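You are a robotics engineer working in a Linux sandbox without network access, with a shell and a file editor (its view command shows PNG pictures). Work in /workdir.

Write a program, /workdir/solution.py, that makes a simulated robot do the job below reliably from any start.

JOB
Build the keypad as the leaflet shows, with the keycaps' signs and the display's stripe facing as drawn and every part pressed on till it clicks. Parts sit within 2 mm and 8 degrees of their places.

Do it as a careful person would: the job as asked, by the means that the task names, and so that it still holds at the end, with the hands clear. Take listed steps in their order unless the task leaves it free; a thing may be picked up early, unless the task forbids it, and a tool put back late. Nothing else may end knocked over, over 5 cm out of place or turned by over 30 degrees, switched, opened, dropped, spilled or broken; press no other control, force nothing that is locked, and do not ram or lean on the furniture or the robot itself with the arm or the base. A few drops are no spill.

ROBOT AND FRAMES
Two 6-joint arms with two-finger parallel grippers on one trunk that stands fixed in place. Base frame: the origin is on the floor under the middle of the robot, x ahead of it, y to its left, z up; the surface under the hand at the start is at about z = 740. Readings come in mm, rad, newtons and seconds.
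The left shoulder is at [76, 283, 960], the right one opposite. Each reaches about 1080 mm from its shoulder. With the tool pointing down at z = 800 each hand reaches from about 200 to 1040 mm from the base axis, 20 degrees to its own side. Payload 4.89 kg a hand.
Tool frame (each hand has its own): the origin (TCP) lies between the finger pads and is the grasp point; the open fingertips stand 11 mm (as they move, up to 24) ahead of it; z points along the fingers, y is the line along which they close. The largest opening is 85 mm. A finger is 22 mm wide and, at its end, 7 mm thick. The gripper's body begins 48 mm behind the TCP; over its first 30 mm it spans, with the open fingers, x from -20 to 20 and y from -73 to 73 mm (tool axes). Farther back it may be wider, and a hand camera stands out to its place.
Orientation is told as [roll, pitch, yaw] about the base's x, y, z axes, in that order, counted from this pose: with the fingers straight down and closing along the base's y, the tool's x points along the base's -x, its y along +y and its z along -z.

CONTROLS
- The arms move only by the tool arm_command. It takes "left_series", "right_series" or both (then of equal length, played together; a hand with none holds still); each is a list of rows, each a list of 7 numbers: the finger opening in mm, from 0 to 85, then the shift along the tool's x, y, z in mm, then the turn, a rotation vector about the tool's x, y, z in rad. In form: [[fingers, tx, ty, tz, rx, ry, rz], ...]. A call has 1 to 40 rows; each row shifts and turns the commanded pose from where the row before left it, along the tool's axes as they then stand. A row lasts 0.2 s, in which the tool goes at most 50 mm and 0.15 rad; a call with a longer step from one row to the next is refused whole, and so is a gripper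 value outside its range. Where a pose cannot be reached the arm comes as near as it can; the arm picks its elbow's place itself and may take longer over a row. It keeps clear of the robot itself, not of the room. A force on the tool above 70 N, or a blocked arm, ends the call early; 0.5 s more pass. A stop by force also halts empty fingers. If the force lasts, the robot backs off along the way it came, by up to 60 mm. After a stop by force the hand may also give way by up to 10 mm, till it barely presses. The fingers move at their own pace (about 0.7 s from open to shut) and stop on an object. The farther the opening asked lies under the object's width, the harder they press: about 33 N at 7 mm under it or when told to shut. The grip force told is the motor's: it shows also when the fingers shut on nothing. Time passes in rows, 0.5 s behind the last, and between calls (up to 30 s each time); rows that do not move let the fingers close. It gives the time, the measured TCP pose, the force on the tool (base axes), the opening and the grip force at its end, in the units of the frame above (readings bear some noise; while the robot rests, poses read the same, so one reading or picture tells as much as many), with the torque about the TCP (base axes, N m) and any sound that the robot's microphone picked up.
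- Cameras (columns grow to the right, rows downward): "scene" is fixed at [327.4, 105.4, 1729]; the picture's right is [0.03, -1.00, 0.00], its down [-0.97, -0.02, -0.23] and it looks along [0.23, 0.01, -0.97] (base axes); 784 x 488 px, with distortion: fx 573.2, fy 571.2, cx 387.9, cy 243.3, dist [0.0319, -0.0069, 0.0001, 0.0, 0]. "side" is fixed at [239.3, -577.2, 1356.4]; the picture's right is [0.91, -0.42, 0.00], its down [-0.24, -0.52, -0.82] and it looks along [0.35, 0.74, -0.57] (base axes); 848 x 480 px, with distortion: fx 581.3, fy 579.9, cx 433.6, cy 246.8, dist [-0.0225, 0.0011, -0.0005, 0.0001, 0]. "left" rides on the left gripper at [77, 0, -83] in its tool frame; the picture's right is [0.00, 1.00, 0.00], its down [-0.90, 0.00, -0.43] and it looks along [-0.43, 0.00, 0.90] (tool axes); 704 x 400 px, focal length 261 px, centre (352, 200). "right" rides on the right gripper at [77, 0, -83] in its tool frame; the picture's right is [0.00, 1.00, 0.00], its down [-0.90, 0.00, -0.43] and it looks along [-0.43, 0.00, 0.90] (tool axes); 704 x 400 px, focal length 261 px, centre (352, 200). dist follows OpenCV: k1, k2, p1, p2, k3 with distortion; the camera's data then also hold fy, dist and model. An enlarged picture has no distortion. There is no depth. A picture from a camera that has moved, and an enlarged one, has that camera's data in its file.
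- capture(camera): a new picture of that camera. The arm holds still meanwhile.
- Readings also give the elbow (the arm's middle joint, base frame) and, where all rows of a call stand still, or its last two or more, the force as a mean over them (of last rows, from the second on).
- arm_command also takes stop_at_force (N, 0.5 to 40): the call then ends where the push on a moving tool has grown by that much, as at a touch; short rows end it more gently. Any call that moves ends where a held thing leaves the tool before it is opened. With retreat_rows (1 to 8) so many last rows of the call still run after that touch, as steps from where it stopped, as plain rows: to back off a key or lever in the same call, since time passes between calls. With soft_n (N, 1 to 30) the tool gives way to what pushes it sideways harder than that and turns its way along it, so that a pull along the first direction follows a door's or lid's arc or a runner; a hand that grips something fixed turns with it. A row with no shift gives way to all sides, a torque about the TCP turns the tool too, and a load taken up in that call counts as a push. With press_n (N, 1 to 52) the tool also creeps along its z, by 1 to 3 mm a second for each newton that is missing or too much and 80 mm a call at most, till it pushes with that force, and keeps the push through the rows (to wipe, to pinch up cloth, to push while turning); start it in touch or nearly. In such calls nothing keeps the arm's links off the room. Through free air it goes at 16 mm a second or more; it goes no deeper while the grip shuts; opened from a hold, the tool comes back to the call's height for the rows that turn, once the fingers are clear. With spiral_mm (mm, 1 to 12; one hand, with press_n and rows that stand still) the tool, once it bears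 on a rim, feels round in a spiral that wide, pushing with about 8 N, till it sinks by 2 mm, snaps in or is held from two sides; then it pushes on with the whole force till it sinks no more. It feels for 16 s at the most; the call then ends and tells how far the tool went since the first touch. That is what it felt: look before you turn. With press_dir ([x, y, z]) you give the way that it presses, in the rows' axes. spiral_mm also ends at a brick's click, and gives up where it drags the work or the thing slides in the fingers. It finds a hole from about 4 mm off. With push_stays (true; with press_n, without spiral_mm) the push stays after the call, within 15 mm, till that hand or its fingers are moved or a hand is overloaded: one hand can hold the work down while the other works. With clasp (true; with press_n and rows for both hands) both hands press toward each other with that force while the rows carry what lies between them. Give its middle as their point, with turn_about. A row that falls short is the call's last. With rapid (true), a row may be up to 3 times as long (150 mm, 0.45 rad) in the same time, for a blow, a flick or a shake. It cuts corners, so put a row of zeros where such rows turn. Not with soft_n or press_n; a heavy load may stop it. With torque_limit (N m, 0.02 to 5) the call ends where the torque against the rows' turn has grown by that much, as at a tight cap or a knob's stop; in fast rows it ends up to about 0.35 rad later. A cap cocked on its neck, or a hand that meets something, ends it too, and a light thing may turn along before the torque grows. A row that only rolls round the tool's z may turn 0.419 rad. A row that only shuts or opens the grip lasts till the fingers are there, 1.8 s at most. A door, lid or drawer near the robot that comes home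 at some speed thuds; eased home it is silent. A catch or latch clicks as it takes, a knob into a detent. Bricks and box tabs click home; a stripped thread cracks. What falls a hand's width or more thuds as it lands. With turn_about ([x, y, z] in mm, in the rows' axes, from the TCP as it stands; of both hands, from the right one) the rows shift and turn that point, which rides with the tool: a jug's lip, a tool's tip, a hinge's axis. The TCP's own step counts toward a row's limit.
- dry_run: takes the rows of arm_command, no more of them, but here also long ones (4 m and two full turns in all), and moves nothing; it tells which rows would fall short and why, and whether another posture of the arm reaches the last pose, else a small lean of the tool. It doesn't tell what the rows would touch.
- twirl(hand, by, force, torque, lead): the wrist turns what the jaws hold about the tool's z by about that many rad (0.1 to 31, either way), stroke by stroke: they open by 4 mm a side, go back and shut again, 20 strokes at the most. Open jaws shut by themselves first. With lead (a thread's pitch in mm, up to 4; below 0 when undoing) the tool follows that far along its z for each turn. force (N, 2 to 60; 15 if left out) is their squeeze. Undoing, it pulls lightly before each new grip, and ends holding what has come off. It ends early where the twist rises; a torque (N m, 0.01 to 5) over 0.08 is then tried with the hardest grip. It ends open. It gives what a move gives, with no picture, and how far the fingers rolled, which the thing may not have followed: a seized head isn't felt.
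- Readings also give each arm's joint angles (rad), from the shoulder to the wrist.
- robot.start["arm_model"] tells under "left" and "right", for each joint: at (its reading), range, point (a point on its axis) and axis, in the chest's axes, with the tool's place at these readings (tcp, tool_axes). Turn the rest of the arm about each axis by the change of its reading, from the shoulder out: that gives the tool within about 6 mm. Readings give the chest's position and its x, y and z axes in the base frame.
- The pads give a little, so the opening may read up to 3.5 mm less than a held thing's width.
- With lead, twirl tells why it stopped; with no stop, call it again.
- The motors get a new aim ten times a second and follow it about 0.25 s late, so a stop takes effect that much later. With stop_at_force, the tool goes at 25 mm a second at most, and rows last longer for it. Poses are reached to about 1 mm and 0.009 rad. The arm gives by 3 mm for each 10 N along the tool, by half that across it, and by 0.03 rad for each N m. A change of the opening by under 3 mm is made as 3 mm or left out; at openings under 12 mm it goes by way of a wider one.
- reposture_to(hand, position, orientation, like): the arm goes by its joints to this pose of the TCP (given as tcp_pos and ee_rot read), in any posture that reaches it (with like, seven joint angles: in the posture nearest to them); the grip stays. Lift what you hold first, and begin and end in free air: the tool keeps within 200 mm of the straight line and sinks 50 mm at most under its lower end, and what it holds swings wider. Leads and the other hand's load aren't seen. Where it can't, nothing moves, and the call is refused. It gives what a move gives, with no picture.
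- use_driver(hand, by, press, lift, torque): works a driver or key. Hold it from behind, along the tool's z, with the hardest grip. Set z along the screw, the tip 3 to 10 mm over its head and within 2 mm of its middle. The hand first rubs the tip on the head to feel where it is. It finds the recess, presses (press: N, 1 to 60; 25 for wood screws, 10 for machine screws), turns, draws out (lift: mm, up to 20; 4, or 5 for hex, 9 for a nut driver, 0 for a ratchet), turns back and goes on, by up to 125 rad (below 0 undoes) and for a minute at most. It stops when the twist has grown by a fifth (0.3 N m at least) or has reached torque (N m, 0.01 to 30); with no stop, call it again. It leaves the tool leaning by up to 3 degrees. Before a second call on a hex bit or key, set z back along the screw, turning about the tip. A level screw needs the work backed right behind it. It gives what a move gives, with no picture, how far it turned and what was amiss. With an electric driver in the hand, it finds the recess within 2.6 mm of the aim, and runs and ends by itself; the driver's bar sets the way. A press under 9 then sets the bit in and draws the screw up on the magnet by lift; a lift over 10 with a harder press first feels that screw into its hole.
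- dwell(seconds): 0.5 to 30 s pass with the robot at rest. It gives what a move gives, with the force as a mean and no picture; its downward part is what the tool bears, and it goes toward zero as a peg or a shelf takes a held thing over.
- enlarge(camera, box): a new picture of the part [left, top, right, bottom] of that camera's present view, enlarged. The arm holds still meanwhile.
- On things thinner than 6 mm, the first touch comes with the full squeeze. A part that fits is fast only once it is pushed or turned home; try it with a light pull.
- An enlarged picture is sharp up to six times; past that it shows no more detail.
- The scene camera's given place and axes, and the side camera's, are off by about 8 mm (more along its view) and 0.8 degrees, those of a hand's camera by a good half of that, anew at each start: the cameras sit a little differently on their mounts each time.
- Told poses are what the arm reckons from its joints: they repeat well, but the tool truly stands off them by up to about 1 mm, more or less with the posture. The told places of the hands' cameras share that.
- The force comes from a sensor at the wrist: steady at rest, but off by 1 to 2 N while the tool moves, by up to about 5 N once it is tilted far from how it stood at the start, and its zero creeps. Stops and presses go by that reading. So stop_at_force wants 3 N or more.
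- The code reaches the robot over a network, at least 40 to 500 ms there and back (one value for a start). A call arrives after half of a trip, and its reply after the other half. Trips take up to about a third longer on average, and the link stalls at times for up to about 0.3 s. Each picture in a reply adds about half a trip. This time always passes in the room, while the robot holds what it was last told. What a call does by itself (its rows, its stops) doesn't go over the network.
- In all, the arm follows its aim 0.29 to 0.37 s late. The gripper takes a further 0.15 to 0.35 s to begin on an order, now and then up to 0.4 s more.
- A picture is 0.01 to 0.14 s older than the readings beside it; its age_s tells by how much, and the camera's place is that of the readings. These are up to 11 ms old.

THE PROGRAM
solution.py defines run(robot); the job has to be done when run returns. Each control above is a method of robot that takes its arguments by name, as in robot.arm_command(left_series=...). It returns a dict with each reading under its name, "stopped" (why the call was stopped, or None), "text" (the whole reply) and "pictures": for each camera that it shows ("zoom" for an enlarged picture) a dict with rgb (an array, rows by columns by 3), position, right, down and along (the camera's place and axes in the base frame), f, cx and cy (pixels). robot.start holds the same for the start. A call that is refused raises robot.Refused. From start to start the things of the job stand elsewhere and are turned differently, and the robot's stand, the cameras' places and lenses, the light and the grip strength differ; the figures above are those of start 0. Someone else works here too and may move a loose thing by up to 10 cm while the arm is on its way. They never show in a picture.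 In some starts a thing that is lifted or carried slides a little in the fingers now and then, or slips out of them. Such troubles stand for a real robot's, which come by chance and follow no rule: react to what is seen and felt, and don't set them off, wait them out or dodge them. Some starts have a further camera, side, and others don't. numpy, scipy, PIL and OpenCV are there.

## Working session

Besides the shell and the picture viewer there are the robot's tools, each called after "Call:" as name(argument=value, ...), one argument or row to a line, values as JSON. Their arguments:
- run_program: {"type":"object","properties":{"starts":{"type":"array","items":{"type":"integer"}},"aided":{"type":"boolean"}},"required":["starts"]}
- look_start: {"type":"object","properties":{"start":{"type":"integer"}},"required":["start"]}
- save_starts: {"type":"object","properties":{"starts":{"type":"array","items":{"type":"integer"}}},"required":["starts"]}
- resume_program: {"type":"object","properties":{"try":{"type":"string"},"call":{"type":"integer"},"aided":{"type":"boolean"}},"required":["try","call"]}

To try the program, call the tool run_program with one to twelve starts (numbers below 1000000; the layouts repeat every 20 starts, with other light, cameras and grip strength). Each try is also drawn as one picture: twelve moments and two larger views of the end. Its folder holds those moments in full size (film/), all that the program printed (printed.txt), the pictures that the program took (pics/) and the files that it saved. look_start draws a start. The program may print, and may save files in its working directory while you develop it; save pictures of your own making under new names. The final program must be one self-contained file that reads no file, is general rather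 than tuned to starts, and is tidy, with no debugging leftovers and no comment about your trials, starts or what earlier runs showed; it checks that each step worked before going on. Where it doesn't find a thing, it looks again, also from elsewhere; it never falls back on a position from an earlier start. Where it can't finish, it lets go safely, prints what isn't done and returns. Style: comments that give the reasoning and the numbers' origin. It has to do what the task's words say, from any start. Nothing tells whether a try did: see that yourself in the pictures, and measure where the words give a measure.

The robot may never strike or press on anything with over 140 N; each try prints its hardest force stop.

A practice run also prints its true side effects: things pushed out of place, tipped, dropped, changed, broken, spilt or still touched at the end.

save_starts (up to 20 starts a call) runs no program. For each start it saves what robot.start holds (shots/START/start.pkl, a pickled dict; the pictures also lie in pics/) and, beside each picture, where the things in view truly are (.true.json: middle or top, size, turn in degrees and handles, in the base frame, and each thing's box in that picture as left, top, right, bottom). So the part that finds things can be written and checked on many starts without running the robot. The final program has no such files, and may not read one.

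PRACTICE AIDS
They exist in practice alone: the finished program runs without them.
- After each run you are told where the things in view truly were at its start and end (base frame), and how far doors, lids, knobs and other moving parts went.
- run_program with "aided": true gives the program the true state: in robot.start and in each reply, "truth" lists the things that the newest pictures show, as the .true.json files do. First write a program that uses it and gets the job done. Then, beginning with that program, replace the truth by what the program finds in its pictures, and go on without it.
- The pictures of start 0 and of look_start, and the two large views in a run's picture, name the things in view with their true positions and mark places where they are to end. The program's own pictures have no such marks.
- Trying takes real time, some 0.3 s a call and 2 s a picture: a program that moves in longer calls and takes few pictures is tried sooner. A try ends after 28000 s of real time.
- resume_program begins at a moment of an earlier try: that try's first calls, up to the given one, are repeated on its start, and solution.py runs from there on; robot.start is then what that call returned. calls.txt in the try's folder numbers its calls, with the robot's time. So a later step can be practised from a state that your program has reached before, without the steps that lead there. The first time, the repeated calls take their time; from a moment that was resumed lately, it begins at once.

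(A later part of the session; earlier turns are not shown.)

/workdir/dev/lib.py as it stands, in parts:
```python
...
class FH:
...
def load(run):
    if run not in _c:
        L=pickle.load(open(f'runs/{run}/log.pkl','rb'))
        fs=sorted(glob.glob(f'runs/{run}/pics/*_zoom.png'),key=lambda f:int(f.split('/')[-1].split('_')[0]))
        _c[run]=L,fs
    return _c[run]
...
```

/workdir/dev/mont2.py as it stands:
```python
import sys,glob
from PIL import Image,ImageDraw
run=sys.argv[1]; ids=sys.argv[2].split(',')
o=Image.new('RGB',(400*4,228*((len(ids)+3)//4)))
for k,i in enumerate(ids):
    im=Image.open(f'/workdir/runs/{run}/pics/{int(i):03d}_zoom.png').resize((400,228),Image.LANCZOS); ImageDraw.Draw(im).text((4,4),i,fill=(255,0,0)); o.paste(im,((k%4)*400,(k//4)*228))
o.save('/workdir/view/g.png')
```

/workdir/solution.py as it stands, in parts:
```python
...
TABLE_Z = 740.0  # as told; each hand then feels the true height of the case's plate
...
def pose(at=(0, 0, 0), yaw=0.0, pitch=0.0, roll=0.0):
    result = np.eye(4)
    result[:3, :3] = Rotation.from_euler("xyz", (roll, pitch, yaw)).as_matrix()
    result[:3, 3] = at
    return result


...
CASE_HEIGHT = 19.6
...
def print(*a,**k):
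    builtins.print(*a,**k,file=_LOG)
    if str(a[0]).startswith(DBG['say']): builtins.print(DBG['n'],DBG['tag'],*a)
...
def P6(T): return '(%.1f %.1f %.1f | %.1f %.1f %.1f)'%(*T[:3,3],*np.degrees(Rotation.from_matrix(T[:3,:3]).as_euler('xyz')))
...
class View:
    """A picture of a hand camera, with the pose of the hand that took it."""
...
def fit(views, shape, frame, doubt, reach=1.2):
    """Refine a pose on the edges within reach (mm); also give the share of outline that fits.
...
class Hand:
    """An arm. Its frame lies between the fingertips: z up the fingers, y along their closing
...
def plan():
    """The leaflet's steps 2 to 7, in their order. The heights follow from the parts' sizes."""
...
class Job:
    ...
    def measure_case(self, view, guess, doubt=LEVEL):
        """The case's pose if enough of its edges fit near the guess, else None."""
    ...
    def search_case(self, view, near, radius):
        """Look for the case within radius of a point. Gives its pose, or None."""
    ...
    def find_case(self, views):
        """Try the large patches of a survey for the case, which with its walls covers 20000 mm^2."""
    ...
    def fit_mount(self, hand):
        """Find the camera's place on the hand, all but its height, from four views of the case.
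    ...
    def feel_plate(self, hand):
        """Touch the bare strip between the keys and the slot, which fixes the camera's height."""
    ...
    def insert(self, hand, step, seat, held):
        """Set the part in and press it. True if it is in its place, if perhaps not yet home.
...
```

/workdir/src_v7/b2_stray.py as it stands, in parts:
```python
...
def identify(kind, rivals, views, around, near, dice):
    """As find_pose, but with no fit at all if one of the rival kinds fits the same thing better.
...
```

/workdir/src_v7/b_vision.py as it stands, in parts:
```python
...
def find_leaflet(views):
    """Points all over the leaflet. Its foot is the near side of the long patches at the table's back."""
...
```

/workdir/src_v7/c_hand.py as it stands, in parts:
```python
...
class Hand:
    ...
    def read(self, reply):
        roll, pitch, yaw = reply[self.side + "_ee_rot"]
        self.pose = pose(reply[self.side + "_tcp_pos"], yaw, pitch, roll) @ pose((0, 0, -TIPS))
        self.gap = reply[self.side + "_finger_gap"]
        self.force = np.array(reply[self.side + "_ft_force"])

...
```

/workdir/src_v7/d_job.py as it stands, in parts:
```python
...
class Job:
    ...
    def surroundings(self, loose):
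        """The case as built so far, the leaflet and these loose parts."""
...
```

View /workdir/view/g.png

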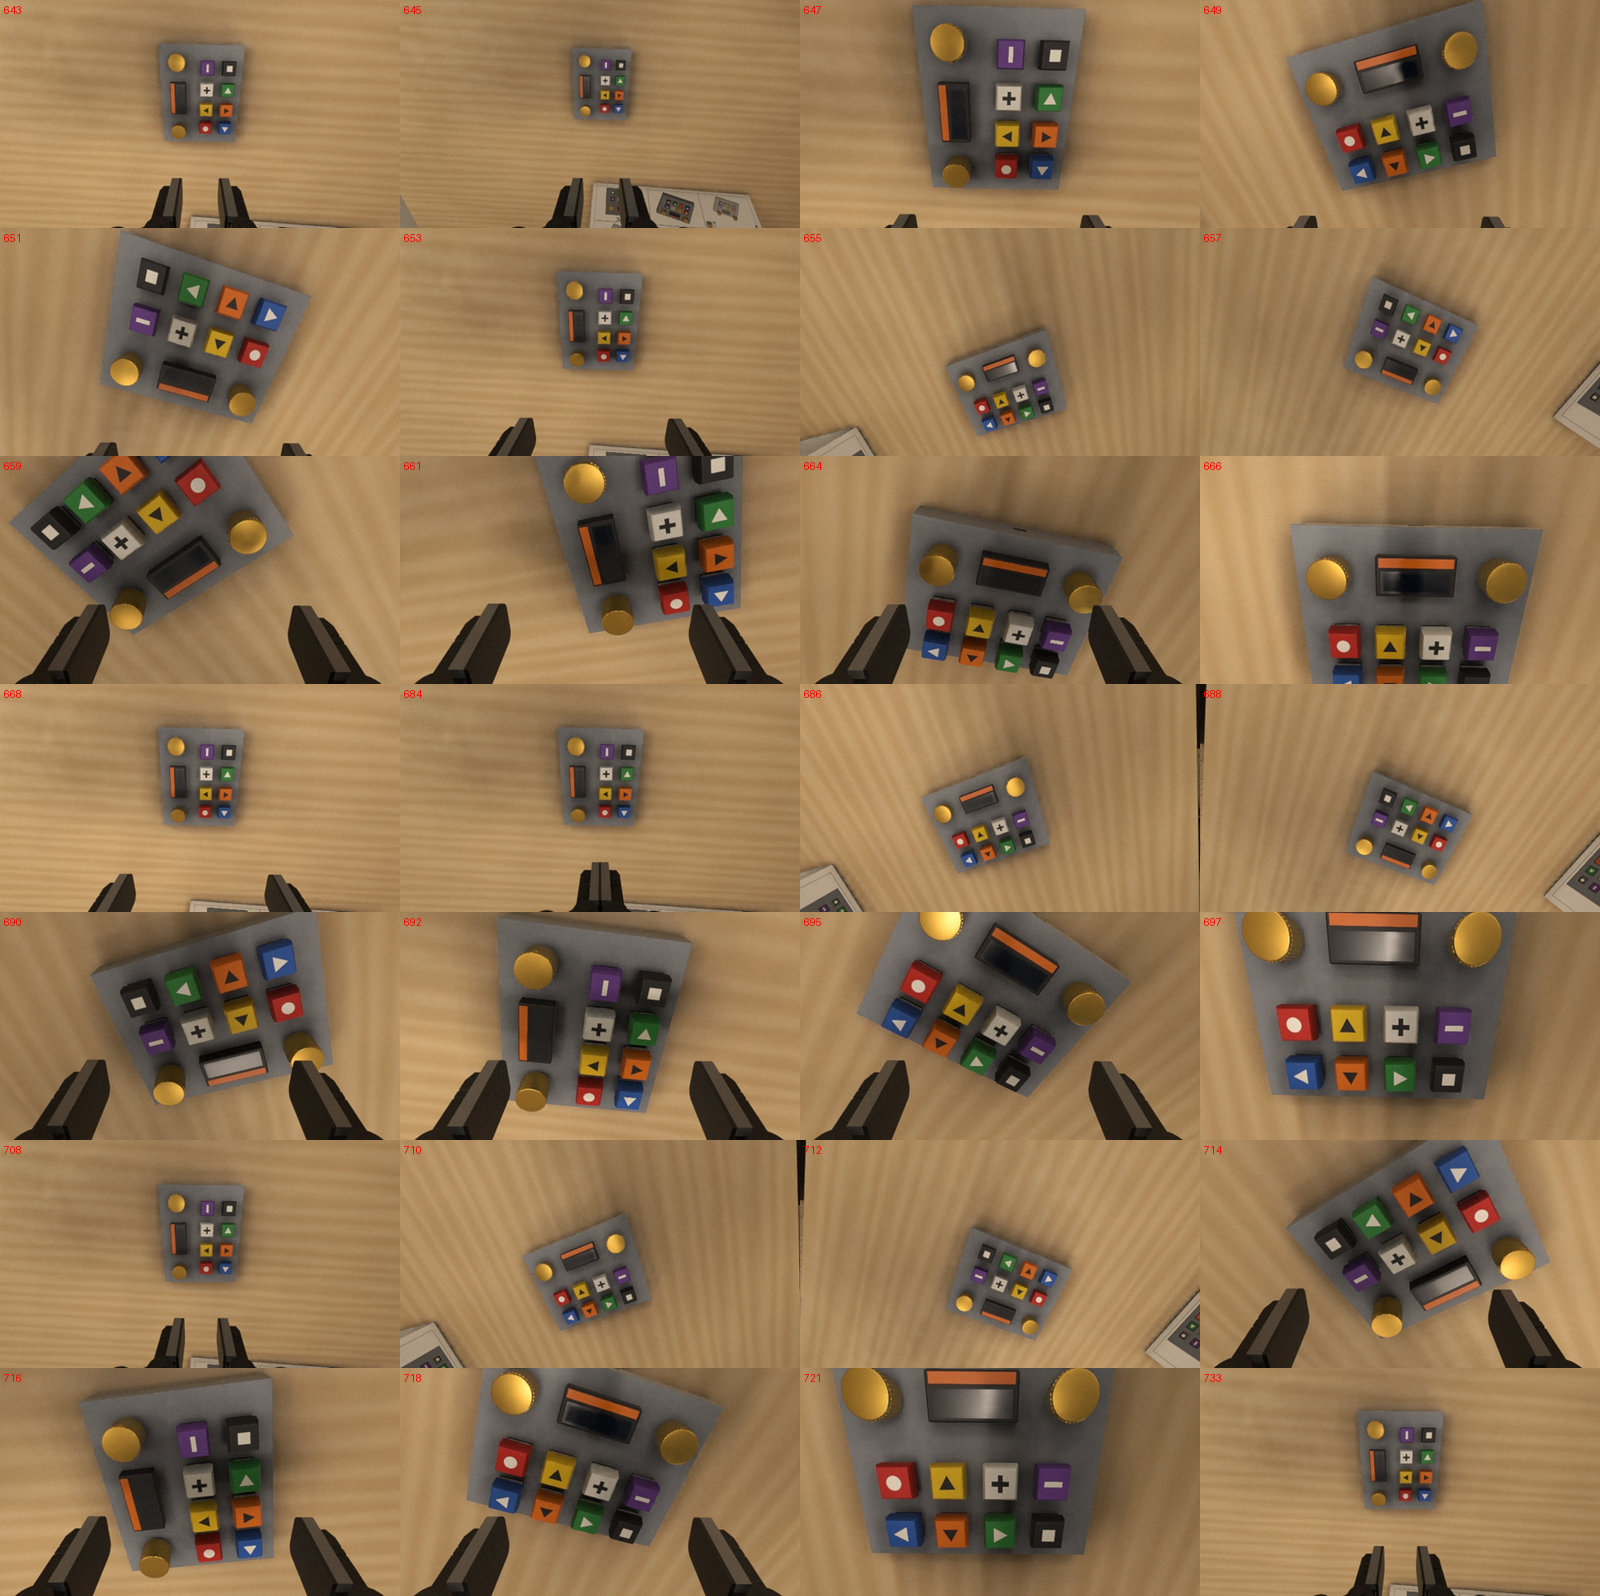

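```bash
cd /workdir; grep -h "^plate\|^cal" runs/042_start300/log.txt; cat > dev/t31.py <<'E'
import sys,json
sys.path.insert(0,'/workdir/dev')
from lib import *
import solution
solution.print=print
L,_=load('042_start300')
told={s:[v for v in L['views'] if v['side']==s][0]['mount'] for s in ('left','right')}
def pv(i,side,gap=85,run='041_start300'):
    j=json.load(open(f'runs/{run}/pics/{i:03d}_zoom.json'))
    cam=pose(j['position']); cam[:3,:3]=Rotation.from_matrix(np.array([j['right'],j['down'],j['along']]).T).as_matrix()
    h=FH(dict(pose=cam@inverse(told[side]),gap=gap,mount=L['mounts'][side],side=side)); h.plate_z=L['cases'][-1]['plate_z']
    return View(dict(j,rgb=cv2.imread(f'runs/{run}/pics/{i:03d}_zoom.png')[...,::-1].copy()),h)
job=Job.__new__(Job); steps=plan(); job.done=list(steps)
side='right'
print([v['side'] for v in L['views'][-3:]],L['cases'][-1]['plate_z'])
for i,g in ((643,25),(645,25),(653,85),(668,85),(684,0),(708,25),(733,25)):
    job.case=pose((516,-12,759.6),math.radians(178.8))
    v=pv(i,side,g); print(i,P6(v.hand_pose))
    f=job.search_case(v,(516,-12),140 if i!=645 else 260)
    if i==645: c=f
for i in (647,649,651):
    v=pv(i,side); 
    print(i,np.array([fit([v],s.kind.shape,c@s.seat,(1,1,0,0,0,0))[1] for s in steps[8:]]))
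    c2=job.measure_case(v,pose((516,-12,v.hand.plate_z),math.radians(178.8)))
    if c2 is not None: print(i,np.array([fit([v],s.kind.shape,c2@s.seat,(1,1,0,0,0,0))[1] for s in steps[8:]]))
E
python3 dev/t31.py
```

```text
cal [-4.03 -0.41 -1.47  0.   -0.   -0.01 -3.55  3.32  0.01] [0.14 0.16 0.22 0.14]
plate (415.3 -16.8 759.4 | 0.0 0.0 -178.4) mount (-78.8 -3.2 108.2 | 154.6 0.3 90.5)
cal [ 0.48 -3.56 -7.15  0.   -0.   -0.01  2.69  6.16  0.  ] [0.3  0.18 0.41 0.23]
plate (415.3 -16.9 759.2 | 0.0 0.0 -178.8) mount (-84.1 0.5 110.9 | 154.6 0.3 90.2)
['right', 'right', 'right'] 759.2001088999183
643 (544.9 -12.2 928.8 | -0.1 -0.3 -0.1)
case (516.0 -12.0 759.2 | 0.0 0.0 178.8) (515.6 -12.5 759.2 | 0.0 0.0 179.0) 1.0 96
645 (545.0 -12.3 1049.0 | 0.1 0.0 -0.1)
case (516.0 -12.0 759.2 | 0.0 0.0 178.8) (515.5 -13.0 759.2 | 0.0 0.0 178.9) 1.0 98
653 (546.3 -10.1 929.3 | 0.1 0.2 -0.0)
case (516.0 -12.0 759.2 | 0.0 0.0 178.8) (515.7 -12.6 759.2 | 0.0 0.0 179.0) 1.0 97
668 (545.2 -11.8 928.9 | -0.0 -0.2 -0.0)
case (516.0 -12.0 759.2 | 0.0 0.0 178.8) (515.5 -12.5 759.2 | 0.0 0.0 178.9) 1.0 96
684 (545.8 -12.6 929.1 | 0.2 -0.0 -0.0)
case (516.0 -12.0 759.2 | 0.0 0.0 178.8) (515.6 -12.6 759.2 | 0.0 0.0 179.0) 1.0 97
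708 (544.7 -12.8 929.0 | 0.2 0.1 0.1)
case (516.0 -12.0 759.2 | 0.0 0.0 178.8) (514.9 -12.5 759.2 | 0.0 0.0 179.9) 1.0 95
733 (545.4 -12.4 928.7 | 0.3 -0.3 0.1)
case (516.0 -12.0 759.2 | 0.0 0.0 178.8) (514.7 -12.4 759.2 | 0.0 0.0 179.9) 1.0 95
647 [0.79 0.95 0.96 0.79 0.98 0.96 1.   1.   1.   0.79 0.65]
case (516.0 -12.0 759.2 | 0.0 0.0 178.8) (515.7 -12.1 759.2 | 0.0 0.0 179.0) 1.0 94
647 [0.79 0.95 0.96 0.79 0.96 0.98 1.   1.   1.   0.79 0.65]
649 [0.39 1.   0.46 0.35 0.87 0.96 1.   0.84 0.86 0.62 0.53]
case (516.0 -12.0 759.2 | 0.0 0.0 178.8) (515.2 -11.4 759.2 | 0.0 0.0 179.0) 1.0 95
649 [0.85 1.   1.   0.84 0.87 0.96 1.   0.84 0.88 0.62 0.53]
651 [0.99 1.   0.96 0.76 1.   0.96 0.96 0.9  1.   0.79 0.68]
case (516.0 -12.0 759.2 | 0.0 0.0 178.8) (514.9 -12.8 759.2 | 0.0 0.0 178.9) 0.97 97
651 [0.99 1.   0.94 0.76 1.   0.96 0.96 0.92 1.   0.79 0.71]
```

```bash
cd /workdir; cat > dev/t32.py <<'E'
import sys,json
sys.path.insert(0,'/workdir/dev')
from lib import *
import solution
solution.print=print
L,_=load('042_start300')
told={s:[v for v in L['views'] if v['side']==s][0]['mount'] for s in ('left','right')}
run=sys.argv[1]
fs=sorted(glob.glob(f'runs/{run}/pics/*_zoom.png'),key=lambda f:int(f.split('/')[-1].split('_')[0]))
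ids=[int(f.split('/')[-1].split('_')[0]) for f in fs]
class RH:
    fingers=Hand.fingers
    def __init__(s,side): s.side=side; s.mount=told[side].copy(); s.plate_z=TABLE_Z+CASE_HEIGHT; s.calibrated=False; s.gap=85; s.q=[]; s.pose=np.eye(4); s.sign=1 if side=='left' else -1
    def move(s,t,opening=None,**k):
        if opening is not None: s.gap=opening
        if 'stop_at_force' in k: s.at=np.array([0,0,759.4 if s.side=='left' else 759.2]); return False
        return True
    def get(s,i):
        j=json.load(open(f'runs/{run}/pics/{i:03d}_zoom.json'))
        cam=pose(j['position']); cam[:3,:3]=Rotation.from_matrix(np.array([j['right'],j['down'],j['along']]).T).as_matrix()
        s.pose=cam@inverse(told[s.side]); print('pic',i,P6(s.pose),round(j['f']))
        return View(dict(j,rgb=cv2.imread(f'runs/{run}/pics/{i:03d}_zoom.png')[...,::-1].copy()),s)
    def look(s,*a): return s.get(s.q.pop(0))
job=Job.__new__(Job); steps=plan(); job.done=[]; job.case=None
l,r=RH('left'),RH('right')
views=[h.get(i) for h,i in zip((l,r,l,r),ids[:4])]
print(job.find_case(views))
l.q=ids[4:9]; r.q=ids[9:14]
for h in (l,r):
    job.case[2,3]=h.plate_z
    h.calibrated=job.fit_mount(h); print(h.calibrated,job.feel_plate(h))
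    print(P6(L['mounts'][h.side]))
if run.startswith('041'):
    job.done=steps
    for i,g in ((643,25),(645,25)):
        r.gap=g; job.search_case(r.get(i),(516,-12),140)
E
python3 dev/t32.py 041_start300; python3 dev/mont2.py 041_start300 2,4,7,9,13,15,18,20,26,30,32,35,37,43,45,49
```

```text
pic 2 (679.9 229.9 1055.5 | 0.0 0.1 -0.1) 417
pic 4 (679.8 -230.1 1055.6 | 0.0 0.2 0.0) 417
pic 7 (420.2 230.4 1055.4 | 0.0 -0.1 -0.1) 417
pic 9 (419.9 -230.2 1056.1 | -0.0 0.1 -0.0) 417
case (519.1 -9.4 751.6 | 0.0 0.0 178.9) (517.1 -7.1 756.4 | -0.3 0.1 178.7) 1.0 218
True
pic 13 (543.2 -7.6 889.8 | 0.0 0.0 -0.1) 444
case (516.6 -7.6 759.6 | 0.0 0.0 178.7) (516.9 -7.7 758.4 | -0.6 0.2 178.7) 0.98 218
pic 15 (547.7 -14.0 833.5 | 0.1 0.2 -63.0) 391
case (518.7 -11.2 759.6 | 0.0 0.0 178.7) (518.7 -11.6 758.0 | -0.3 0.4 178.7) 1.0 218
pic 18 (521.1 -42.4 809.2 | -0.1 0.2 -0.0) 391
case (516.7 -8.1 759.6 | 0.0 0.0 178.7) (516.9 -7.9 758.8 | -0.4 0.1 178.7) 0.98 204
pic 20 (526.7 10.6 834.2 | -0.3 -0.1 63.2) 391
case (512.3 -8.1 759.6 | 0.0 0.0 178.7) (512.4 -7.9 758.6 | -0.2 -0.2 178.7) 0.96 216
cal [-3.51 -1.14 -1.8   0.    0.   -0.01 -2.4   3.43  0.01] [0.14 0.26 0.24 0.09]
pic 26 (515.2 -23.4 789.5 | -0.0 -0.1 -1.4) 365
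case (514.7 -11.4 759.6 | 0.0 0.0 179.0) (515.1 -11.4 759.6 | 0.0 0.0 179.1) 1.0 169
plate (514.7 -11.4 759.4 | 0.0 0.0 179.0) mount (-79.6 -2.7 108.2 | 154.6 0.1 90.4)
True True
(-78.8 -3.2 108.2 | 154.6 0.3 90.5)
pic 30 (539.3 -12.7 889.9 | -0.1 0.1 0.0) 444
case (523.5 -11.4 751.6 | 0.0 0.0 179.0) (522.7 -11.3 754.0 | -0.3 0.3 178.5) 0.98 218
pic 32 (553.4 -20.0 834.3 | -0.0 -0.1 -62.9) 391
case (518.8 -19.0 751.6 | 0.0 0.0 178.5) (518.8 -18.3 753.9 | -0.1 0.2 178.6) 1.0 218
pic 35 (518.9 -47.7 809.9 | 0.2 0.0 0.0) 391
case (524.5 -10.6 751.6 | 0.0 0.0 178.6) (522.8 -11.5 754.5 | -0.3 0.1 178.6) 0.99 203
pic 37 (530.9 6.4 834.6 | 0.1 0.2 63.1) 391
case (518.5 -4.2 751.6 | 0.0 0.0 178.6) (518.2 -5.1 754.6 | -0.3 -0.1 178.6) 0.97 218
cal [-0.06 -4.34 -7.84  0.   -0.   -0.01  2.83  6.78  0.  ] [0.21 0.23 0.2  0.15]
pic 43 (515.3 -22.9 789.2 | 0.0 -0.2 -1.1) 365
case (515.2 -11.8 759.6 | 0.0 0.0 178.8) (515.3 -12.0 759.6 | 0.0 0.0 178.9) 1.0 173
plate (515.2 -11.8 759.2 | 0.0 0.0 178.8) mount (-85.1 -0.1 111.1 | 154.5 0.1 90.3)
True True
(-84.1 0.5 110.9 | 154.6 0.3 90.2)
pic 643 (544.9 -12.2 928.8 | -0.1 -0.3 -0.1) 339
case (516.0 -12.0 759.2 | 0.0 0.0 178.8) (515.2 -12.1 759.2 | 0.0 0.0 179.0) 1.0 95
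pic 645 (545.0 -12.3 1049.0 | 0.1 0.0 -0.1) 339
case (516.0 -12.0 759.2 | 0.0 0.0 178.8) (515.3 -12.2 759.2 | 0.0 0.0 179.0) 1.0 98
```

View /workdir/view/g.png

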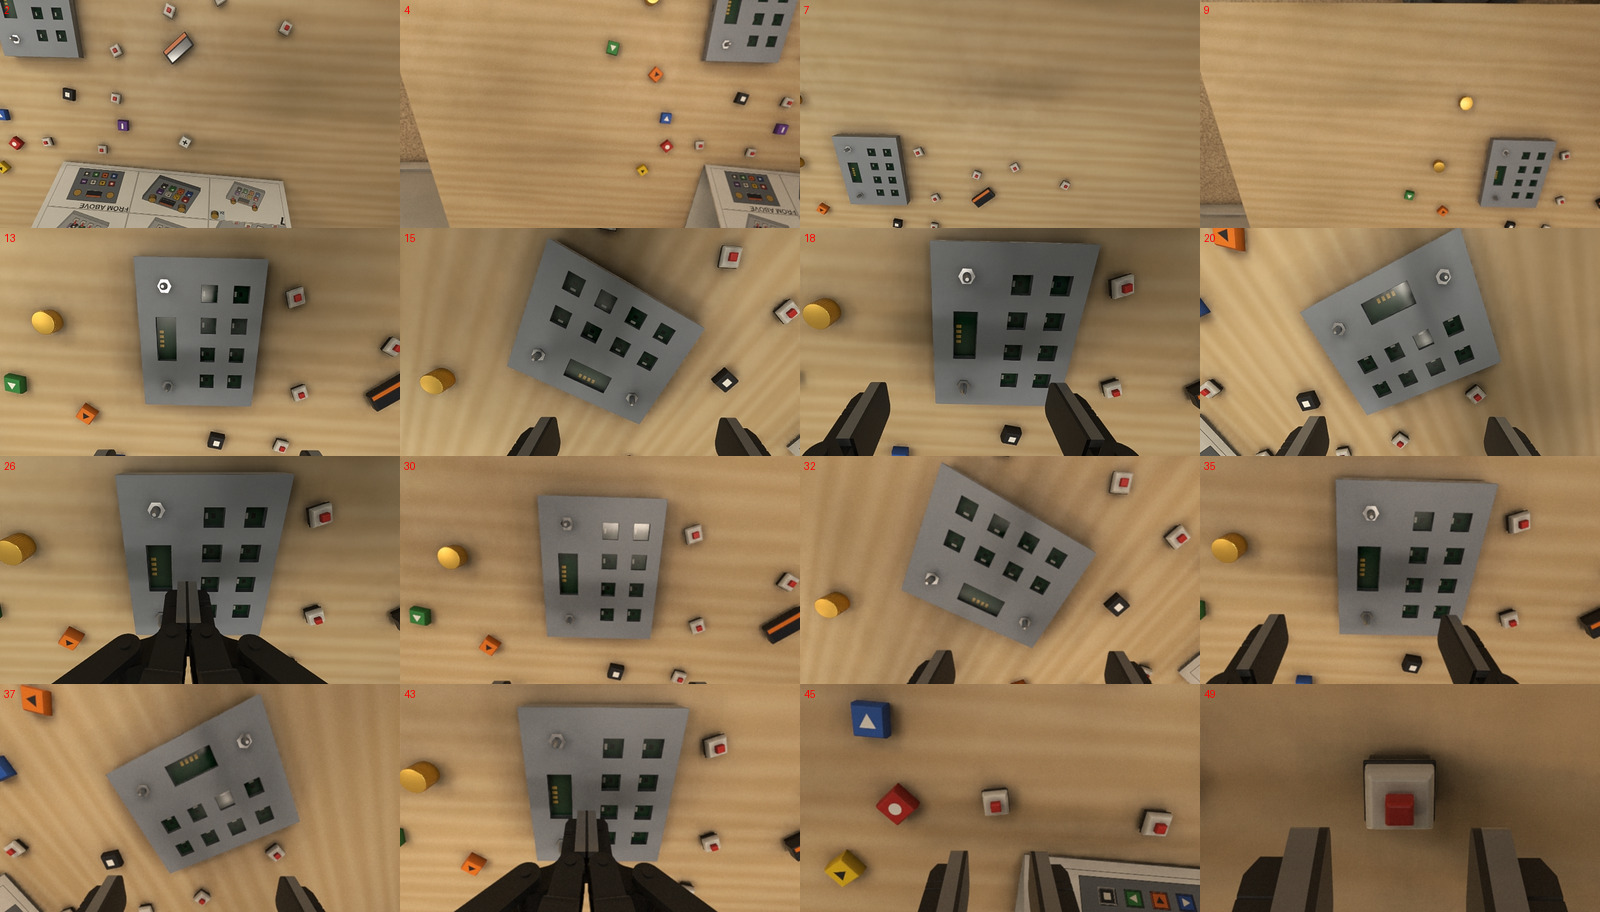

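```bash
cd /workdir; cat >> dev/t32.py <<'E'
    print('-----')
    rng=np.random.default_rng(0)
    for i,g,rad in ((643,25,140),(645,25,260),(653,85,140)):
      for k in range(8):
        near=np.array([515.2,-12.1])+rng.normal(0,.6,2)
        job.case=pose((*near,759.2),math.radians(179+rng.normal(0,.2)))
        r.gap=g; solution.print=lambda *a:None; _p=print; print=lambda *a:None; v=r.get(i); print=_p; solution.print=print
        job.search_case(v,near,rad)
    print('-----')
    job.case=pose((515.2,-12.1,759.2),math.radians(179)); job.loose=[]; job.leaflet=find_leaflet(views); job.dice=np.random.default_rng(0)
    for step,grp in ((steps[8],(659,661,664,666)),(steps[10],(690,692,695,697)),(steps[10],(714,716,718,721))):
        job.done=[s for s in steps if s is not step]
        r.gap=85; vs=[r.get(i) for i in grp]
        for v in vs: job.measure_case(v,job.case)
        near=np.r_[vs[1].hand_pose[:2,3],770.2]
        f,c,s=identify(step.kind,[],vs,job.surroundings([]),near,job.dice)
        print(step.label,P6(inverse(job.case@step.seat)@f),c,s)
E
python3 dev/t32.py 041_start300 | sed -n '/-----/,$p'
```

```text
-----
case (515.3 -12.2 759.2 | 0.0 0.0 179.1) (515.2 -12.1 759.2 | 0.0 0.0 179.0) 1.0 97
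case (515.3 -12.4 759.2 | 0.0 0.0 179.1) (515.2 -12.1 759.2 | 0.0 0.0 179.0) 1.0 97
case (516.0 -11.5 759.2 | 0.0 0.0 178.9) (515.2 -12.1 759.2 | 0.0 0.0 179.0) 1.0 95
case (518.4 -12.5 759.2 | 0.0 0.0 179.0) (522.7 -12.2 759.2 | 0.0 0.0 179.1) 0.67 98
case (517.8 -12.2 759.2 | 0.0 0.0 178.8) (515.2 -12.1 759.2 | 0.0 0.0 179.0) 1.0 94
case (518.8 -12.4 759.2 | 0.0 0.0 178.9) (522.7 -12.2 759.2 | 0.0 0.0 179.1) 0.67 98
case (515.4 -11.5 759.2 | 0.0 0.0 179.0) (515.2 -12.1 759.2 | 0.0 0.0 179.0) 1.0 96
case (516.0 -12.5 759.2 | 0.0 0.0 179.1) (515.2 -12.1 759.2 | 0.0 0.0 179.0) 1.0 95
case (515.7 -12.0 759.2 | 0.0 0.0 178.9) (515.3 -12.2 759.2 | 0.0 0.0 179.0) 1.0 98
case (514.6 -12.4 759.2 | 0.0 0.0 179.0) (515.3 -12.2 759.2 | 0.0 0.0 179.0) 1.0 98
case (514.6 -12.2 759.2 | 0.0 0.0 179.0) (515.3 -12.2 759.2 | 0.0 0.0 179.0) 1.0 98
case (515.5 -12.0 759.2 | 0.0 0.0 179.1) (515.3 -12.2 759.2 | 0.0 0.0 179.0) 1.0 98
case (514.8 -12.2 759.2 | 0.0 0.0 179.2) (515.3 -12.2 759.2 | 0.0 0.0 179.0) 1.0 98
case (516.1 -12.9 759.2 | 0.0 0.0 179.3) (515.3 -12.2 759.2 | 0.0 0.0 179.0) 1.0 96
case (516.0 -11.6 759.2 | 0.0 0.0 179.1) (515.3 -12.2 759.2 | 0.0 0.0 179.0) 1.0 98
case (515.0 -11.2 759.2 | 0.0 0.0 179.4) (515.3 -12.2 759.2 | 0.0 0.0 179.0) 1.0 98
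case (516.3 -11.3 759.2 | 0.0 0.0 179.1) (515.3 -12.2 759.2 | 0.0 0.0 179.0) 1.0 95
case (518.5 -12.1 759.2 | 0.0 0.0 179.1) (515.3 -12.2 759.2 | 0.0 0.0 179.0) 1.0 95
case (518.4 -11.9 759.2 | 0.0 0.0 179.1) (515.3 -12.2 759.2 | 0.0 0.0 179.0) 1.0 95
case (515.6 -12.8 759.2 | 0.0 0.0 178.9) (515.3 -12.2 759.2 | 0.0 0.0 179.0) 1.0 96
case (514.9 -12.8 759.2 | 0.0 0.0 179.3) (515.3 -12.2 759.2 | 0.0 0.0 179.0) 1.0 97
case (518.9 -11.9 759.2 | 0.0 0.0 178.9) (522.8 -12.3 759.2 | 0.0 0.0 179.1) 0.61 98
case (516.2 -11.3 759.2 | 0.0 0.0 179.1) (515.3 -12.2 759.2 | 0.0 0.0 179.0) 1.0 95
case (517.9 -12.1 759.2 | 0.0 0.0 179.1) (515.3 -12.2 759.2 | 0.0 0.0 179.0) 1.0 95
-----
pic 659 (522.1 -48.3 801.8 | 0.2 0.2 -127.9) 470
pic 661 (524.0 -47.7 802.1 | 0.2 -0.1 -13.6) 470
pic 664 (523.6 -46.5 802.1 | -0.5 0.0 101.2) 470
pic 666 (523.3 7.7 801.9 | -0.2 0.1 89.8) 470
case (515.2 -12.1 759.2 | 0.0 0.0 179.0) (514.5 -12.2 759.2 | 0.0 0.0 179.1) 0.82 89
case (515.2 -12.1 759.2 | 0.0 0.0 179.0) (515.3 -12.0 759.2 | 0.0 0.0 179.0) 0.71 83
case (515.2 -12.1 759.2 | 0.0 0.0 179.0) (514.9 -11.8 759.2 | 0.0 0.0 179.1) 0.76 86
case (515.2 -12.1 759.2 | 0.0 0.0 179.0) (514.8 -12.0 759.2 | 0.0 0.0 179.0) 0.73 90
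   pose (514.3 -43.0 762.4 | -0.1 0.2 179.1) 0.48 0.87
   pose (514.3 -43.0 762.4 | -0.1 0.2 179.1) 0.48 0.87
display (0.3 -0.1 1.3 | -0.1 0.2 0.1) 0.4841451457340956 0.8717948717948718
pic 690 (502.0 -4.0 801.4 | -0.1 0.1 -108.3) 470
pic 692 (503.2 -3.5 801.9 | 0.2 0.0 6.0) 470
pic 695 (501.9 -2.5 801.9 | -0.5 -0.1 120.7) 470
pic 697 (502.0 52.8 801.2 | -0.4 -0.3 89.9) 470
case (515.2 -12.1 759.2 | 0.0 0.0 179.0) (514.9 -12.3 759.2 | 0.0 0.0 179.1) 1.0 83
case (515.2 -12.1 759.2 | 0.0 0.0 179.0) (515.3 -12.2 759.2 | 0.0 0.0 179.0) 1.0 75
case (515.2 -12.1 759.2 | 0.0 0.0 179.0) (514.6 -11.9 759.2 | 0.0 0.0 179.1) 0.98 57
case (515.2 -12.1 759.2 | 0.0 0.0 179.0) (514.9 -12.3 759.2 | 0.0 0.0 179.1) 1.0 64
   pose (528.4 -4.4 771.0 | -0.2 -0.5 -90.7) 0.88 0.78
   pose (528.4 -4.4 771.0 | -0.2 -0.5 -90.7) 0.88 0.78
yellow keycap (0.1 -0.5 0.2 | -0.2 -0.5 0.3) 0.8844909049156068 0.7822222222222223
pic 714 (500.8 -5.2 801.5 | -0.2 0.2 -121.7) 470
pic 716 (502.4 -4.1 801.6 | 0.3 0.1 -7.3) 470
pic 718 (501.8 -3.3 801.4 | -0.2 -0.4 107.6) 470
pic 721 (501.9 51.6 801.4 | -0.1 -0.2 90.1) 470
case (515.2 -12.1 759.2 | 0.0 0.0 179.0) (514.4 -12.5 759.2 | 0.0 0.0 179.9) 1.0 72
case (515.2 -12.1 759.2 | 0.0 0.0 179.0) (514.5 -12.0 759.2 | 0.0 0.0 180.0) 1.0 85
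case (515.2 -12.1 759.2 | 0.0 0.0 179.0) (514.4 -12.2 759.2 | 0.0 0.0 180.0) 1.0 59
case (515.2 -12.1 759.2 | 0.0 0.0 179.0) (514.6 -12.1 759.2 | 0.0 0.0 180.0) 1.0 65
   pose (528.0 -4.2 770.8 | 0.3 0.3 -90.3) 0.89 0.89
   pose (528.0 -4.2 770.8 | 0.3 0.3 -90.3) 0.89 0.89
yellow keycap (-0.2 -0.9 0.0 | 0.3 0.3 0.7) 0.8869921131228232 0.8933333333333333
```

```bash
cd /workdir; python3 - <<'E'
s=open('dev/t32.py').read()
s=s.replace("for i,g,rad in ((643,25,140),(645,25,260),(653,85,140)):","for i,g,rad in ():")
s=s.replace("((steps[8],(659,661,664,666)),(steps[10],(690,692,695,697)),(steps[10],(714,716,718,721)))","[(steps[11],g) for g in ((690,692,695,697),(714,716,718,721),(739,741,744,746),(762,764,766,768),(785,787,789,791),(808,810,812,814),(826,829,831,833),(850,852,854,856),(876,878,880,882),(897,899,901,903),(926,928,930,933))]")
s=s.replace("for v in vs: job.measure_case(v,job.case)","for v in vs:\n            c=job.measure_case(v,job.case)\n            if c is not None: job.case=c")
open('dev/t33.py','w').write(s)
E
python3 dev/t33.py 041_start300 | sed -n '/-----/,$p' | grep -v "^case"
```

```text
-----
-----
pic 690 (502.0 -4.0 801.4 | -0.1 0.1 -108.3) 470
pic 692 (503.2 -3.5 801.9 | 0.2 0.0 6.0) 470
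pic 695 (501.9 -2.5 801.9 | -0.5 -0.1 120.7) 470
pic 697 (502.0 52.8 801.2 | -0.4 -0.3 89.9) 470
   pose (501.4 -4.1 768.3 | 179.2 0.6 178.9) 0.39 0.59
   pose (501.4 -4.1 768.3 | 179.7 0.6 178.9) 0.39 0.59
   pose (501.4 -4.1 768.3 | 179.7 0.6 178.9) 0.39 0.59
white keycap (0.1 0.1 7.9 | 179.7 0.6 -0.2) 0.39014946563390435 0.5911111111111111
pic 714 (500.8 -5.2 801.5 | -0.2 0.2 -121.7) 470
pic 716 (502.4 -4.1 801.6 | 0.3 0.1 -7.3) 470
pic 718 (501.8 -3.3 801.4 | -0.2 -0.4 107.6) 470
pic 721 (501.9 51.6 801.4 | -0.1 -0.2 90.1) 470
   pose (500.9 -4.4 767.8 | -174.6 -1.0 -179.9) 0.37 0.66
   pose (500.9 -4.4 767.8 | -174.6 -1.0 -179.9) 0.37 0.66
white keycap (0.1 -0.2 7.4 | -174.6 -1.0 0.2) 0.3696223743236923 0.6621621621621622
pic 739 (501.0 -5.0 801.6 | 0.0 0.1 -124.6) 470
pic 741 (501.9 -4.5 801.9 | 0.3 0.1 -10.2) 470
pic 744 (501.1 -3.2 802.2 | -0.1 -0.3 104.2) 470
pic 746 (500.7 51.3 802.1 | -0.1 -0.2 90.0) 470
   pose (500.4 -4.2 767.5 | -180.0 2.0 180.0) 0.35 0.6
   pose (500.4 -4.2 767.4 | -179.7 1.7 -179.9) 0.35 0.61
white keycap (0.1 -0.1 7.0 | -179.7 1.7 0.1) 0.3497618745631961 0.6088888888888889
pic 762 (500.5 -6.2 800.3 | 0.0 0.2 -101.9) 470
pic 764 (501.7 -5.2 801.0 | 0.2 -0.2 12.7) 470
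pic 766 (500.6 -4.5 800.8 | -0.2 -0.1 127.2) 470
pic 768 (500.7 50.6 801.5 | -0.1 0.1 90.1) 470
   pose (500.8 -4.5 768.6 | 178.8 -2.6 89.5) 0.36 0.65
   pose (500.8 -4.5 768.6 | 178.8 -2.6 89.5) 0.36 0.65
white keycap (0.1 0.4 8.2 | 178.8 -2.6 -90.4) 0.36407781392842103 0.6531531531531531
pic 785 (499.2 -4.2 801.0 | 0.0 0.1 -130.1) 470
pic 787 (500.4 -3.8 801.4 | 0.3 0.1 -15.8) 470
pic 789 (499.4 -2.5 801.6 | -0.2 -0.1 98.9) 470
pic 791 (499.2 52.5 801.6 | -0.2 -0.1 90.2) 470
   pose (499.2 -4.6 768.2 | -166.9 -2.0 178.2) 0.38 0.57
   pose (499.2 -4.6 768.2 | -166.9 -2.0 178.2) 0.38 0.57
   pose (499.2 -4.6 768.2 | -166.9 -2.0 178.2) 0.38 0.57
white keycap (0.1 -0.9 7.7 | -166.9 -2.0 -0.1) 0.3840246271903786 0.5688888888888889
pic 808 (499.1 -4.7 801.4 | -0.2 0.4 -117.4) 470
pic 810 (500.3 -4.1 801.6 | 0.1 0.1 -2.6) 470
pic 812 (499.4 -3.1 801.6 | -0.1 -0.3 111.6) 470
pic 814 (499.5 51.6 801.5 | -0.0 -0.0 90.1) 470
   pose (499.4 -4.6 768.0 | -175.0 1.4 178.5) 0.36 0.56
   pose (499.4 -4.6 767.9 | -175.1 1.1 178.5) 0.36 0.57
   pose (499.4 -4.6 767.9 | -175.1 1.1 178.5) 0.36 0.57
white keycap (0.1 -0.3 7.5 | -175.1 1.1 0.2) 0.3584704191109668 0.5675675675675675
pic 826 (500.9 -3.5 801.1 | -0.4 0.1 -115.2) 470
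pic 829 (502.9 -2.8 801.8 | 0.2 0.3 -0.5) 470
pic 831 (501.9 -1.8 801.5 | -0.2 -0.0 114.0) 470
pic 833 (501.9 53.2 801.9 | -0.2 -0.4 89.9) 470
   pose (500.4 -3.7 768.0 | 179.8 1.7 177.8) 0.36 0.67
   pose (500.4 -3.7 768.0 | 179.8 1.7 177.8) 0.36 0.67
white keycap (0.1 0.3 7.6 | 179.8 1.7 -0.1) 0.3612517464383456 0.6666666666666666
pic 850 (500.5 -5.4 949.6 | -0.0 0.1 -69.1) 417
pic 852 (499.2 -3.8 801.5 | 0.0 0.2 -104.8) 470
pic 854 (500.3 -3.2 801.8 | 0.3 0.1 9.5) 470
pic 856 (498.9 -2.0 802.0 | -0.2 -0.1 124.2) 470
   pose (499.6 -3.1 768.1 | -179.0 -5.7 178.1) 0.31 0.6
   pose (499.6 -3.1 768.1 | 179.0 5.7 -1.9) 0.31 0.6
white keycap (-0.5 0.1 7.7 | 179.0 5.7 179.6) 0.3077944046158869 0.6044444444444445
pic 876 (499.0 -3.8 800.9 | -0.5 0.4 -131.3) 470
pic 878 (500.1 -3.4 801.2 | 0.3 0.4 -16.8) 470
pic 880 (499.3 -2.6 801.0 | -0.1 -0.4 98.0) 470
pic 882 (499.5 52.0 801.1 | -0.1 -0.3 89.9) 470
   pose (499.4 -3.2 767.9 | -178.4 -1.0 179.0) 0.37 0.59
   pose (499.4 -3.2 767.9 | -178.4 -1.0 179.0) 0.37 0.59
   pose (499.4 -3.2 767.9 | -178.4 -1.0 179.0) 0.37 0.59
white keycap (0.2 -0.0 7.5 | -178.4 -1.0 0.6) 0.37148363090942704 0.5900900900900901
pic 897 (499.8 -39.9 801.8 | 0.0 0.1 -6.3) 470
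pic 899 (499.1 -38.8 801.9 | -0.1 0.2 108.2) 470
pic 901 (498.9 15.4 801.6 | -0.1 0.4 90.1) 470
pic 903 (543.5 -11.0 928.5 | -0.1 -0.1 0.2) 339
   pose (499.3 -2.5 768.6 | -179.4 1.4 -1.8) 0.26 0.61
   pose (499.4 -2.5 768.8 | -179.1 -3.5 88.2) 0.27 0.62
white keycap (0.3 0.6 8.4 | -179.1 -3.5 -90.0) 0.2686416856255096 0.6216216216216216
pic 926 (470.2 -4.7 801.8 | -0.2 -0.1 -127.5) 470
pic 928 (471.9 -4.4 802.2 | 0.0 -0.1 -13.3) 470
pic 930 (471.3 -2.8 801.8 | -0.0 -0.1 101.3) 470
pic 933 (470.8 51.5 801.8 | 0.0 0.0 90.0) 470
   pose (499.6 -2.5 771.1 | 0.3 0.1 178.3) 0.29 0.82
   pose (499.6 -2.5 771.1 | 0.3 0.1 178.3) 0.29 0.82
white keycap (0.0 0.0 0.3 | 0.3 0.1 0.1) 0.28702466054764547 0.8210116731517509
```

```bash
cd /workdir; for r in 310 311 315; do echo "== $r"; grep -n "EVENT top press " runs/042_start$r/log.txt | cut -d: -f1 | while read n; do head -$n runs/042_start$r/log.txt | grep "=====" | tail -1; done; done; n=$(grep -n "EVENT top press " runs/042_start310/log.txt | cut -d: -f1); sed -n "$((n-32)),$((n+14))p" runs/042_start310/log.txt | cut -c1-190
```

```text
== 310
===== right knob
== 311
===== left knob
===== right knob
== 315
===== right knob
first (527.9 -314.8 739.5 | 0.0 0.0 0.0) 0.91 clear 128.3
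   #454 r 1 (528.0 -315.1 789.8 | 0.1 0.1 0.0) gap 32.3 F [ 0.3  0.4 -0.6]   
   #455 r 1 (528.2 -315.0 771.4 | 0.2 0.1 0.0) gap 32.3 F [ 0.3 -0.2 -0.4]   
   #456 view 87
second (528.5 -314.9 739.5 | 0.0 0.0 0.0) 1.0
   #457 r 6 (528.1 -315.0 746.3 | 0.2 0.1 0.0) gap 32.3 F [ 0.6  0.4 -0.1] {'stop_at_force': 8}  
   #458 r 1 (528.1 -315.0 746.2 | 0.2 0.1 0.0) gap 21.1 F [ 0.4  0.4 -0.3]   
   #459 r 1 (528.0 -315.0 789.4 | 0.2 0.1 0.0) gap 21.1 F [ 0.1  0.1 -0.7]   
   #460 r 8 (572.8 -136.2 790.1 | 0.4 0.1 -2.7) gap 21.1 F [ 0.5  0.1 -0.9]   
   #461 r 1 (572.4 -136.3 785.8 | 0.4 0.2 -2.7) gap 21.1 F [ 0.5 -0.5 -1.1] {'stop_at_force': 6}  
   #462 view 88
held (0.5 0.0 -6.7 | -0.2 -0.1 0.0) (0.5 -0.5 -6.7 | -0.2 -0.1 0.0) 1.0
   #463 view 89
case (544.2 -89.4 759.1 | 0.0 0.0 -92.6) (543.9 -89.0 759.1 | 0.0 0.0 -92.5) 1.0 73
   #464 r 1 (572.6 -135.7 781.5 | 0.4 0.2 -2.6) gap 21.1 F [-0.1 -0.5 -1.1] {'stop_at_force': 6}  
   #465 r 11 (572.9 -136.1 769.3 | 0.4 0.2 -2.7) gap 21.1 F [ 0.2  0.  -0.2] {'stop_at_force': 6} stopped in row 11 (right hand): the force on the tool changed by as much as was asked; the c
touch (0.6 -0.2 0.7 | 0.2 0.1 -0.1)
   #466 r 1 (573.0 -136.1 769.2 | 0.4 0.1 -2.7) gap 21.1 F [-1.  -0.2  3.8]   
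   #467 r 1 (573.1 -136.2 769.2 | 0.3 0.1 -2.7) gap 21.1 F [-1.4 -0.7  6.3]   
   #468 r 1 (573.0 -136.2 769.1 | 0.3 0.0 -2.7) gap 21.1 F [-0.2 -2.2 10.7]   
   #469 r 1 (572.8 -136.4 768.7 | 0.3 -0.1 -2.6) gap 21.1 F [-0.9 -2.6 14.3]   
   #470 r 1 (573.1 -136.2 766.7 | 0.3 -0.1 -2.6) gap 20.8 F [-0.6 -2.2 13.7]   
   #471 r 1 (572.9 -136.4 765.6 | 0.5 -0.2 -2.6) gap 20.8 F [-0.4  0.3 14.2]   
   #472 r 1 (572.7 -136.3 765.7 | 0.4 -0.3 -2.7) gap 20.8 F [ 1.6 -0.7  2. ]   
pressed (0.4 -0.4 -2.9 | 0.2 -0.4 -0.1) -1
   #473 r 1 (572.0 -136.0 764.8 | 0.4 -0.3 -2.7) gap 24.1 F [ 0.1 -0.3 -0.4]   
   #474 r 1 (571.9 -136.0 789.3 | 0.4 -0.4 -2.7) gap 24.1 F [ 0.5  0.1 -0.6]   
   #475 r 4 (573.0 -88.2 929.1 | -0.3 0.1 -0.2) gap 24.1 F [ 0.1  0.1 -1. ]   
   #476 view 90
case (543.9 -89.0 759.1 | 0.0 0.0 -92.5) (544.2 -89.3 759.1 | 0.0 0.0 -92.5) 1.0 98
   #477 r 4 (572.9 -136.2 789.9 | -0.2 0.2 -0.2) gap 0.0 F [ 0.8  0.3 -0.9]   
   #478 r 11 (573.1 -136.3 779.3 | -0.2 0.1 -0.2) gap 0.0 F [ 0.4 -0.1  0.1] {'stop_at_force': 6} stopped in row 11 (right hand): the force on the tool changed by as much as was asked; the c
EVENT top press 1.4
   #479 r 1 (573.1 -136.2 779.2 | -0.2 0.1 -0.2) gap 0.0 F [-0.5 -0.4  3.8]   
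   #480 r 1 (573.2 -136.2 779.1 | -0.2 0.1 -0.2) gap 0.0 F [-1.1 -0.7  6.4]   
   #481 r 1 (573.3 -136.2 779.0 | -0.3 0.1 -0.2) gap 0.0 F [-2.3 -1.3 11.2]   
   #482 r 1 (572.9 -136.6 778.3 | -0.1 0.1 -0.1) gap 0.0 F [-2.9  0.5 13.7]   HEARD snap
   #483 r 1 (573.0 -136.7 778.4 | -0.2 0.1 -0.2) gap 0.0 F [ 0.3 -0.1  1.7]   
EVENT top pressed 0.5 0
   #484 r 1 (572.9 -136.6 788.6 | -0.2 0.1 -0.2) gap 0.0 F [-0.6 -0.2 -0.9]   
   #485 r 4 (573.2 -89.4 929.0 | -0.2 -0.1 0.3) gap 0.0 F [-0.2 -0.2 -1. ]   
   #486 view 91
case (544.2 -89.3 759.1 | 0.0 0.0 -92.5) (544.0 -89.2 759.1 | 0.0 0.0 -92.6) 1.0 98
   #487 r 3 (583.7 -89.1 829.1 | -0.2 -0.1 0.4) gap 85.1 F [ 0.7 -0.2 -0.9]   
   #488 view 92
EVENT final [0.95 1.   0.98 0.73 1.   1.   1.   1.   0.78 0.82 0.76]
The keypad is built.
```

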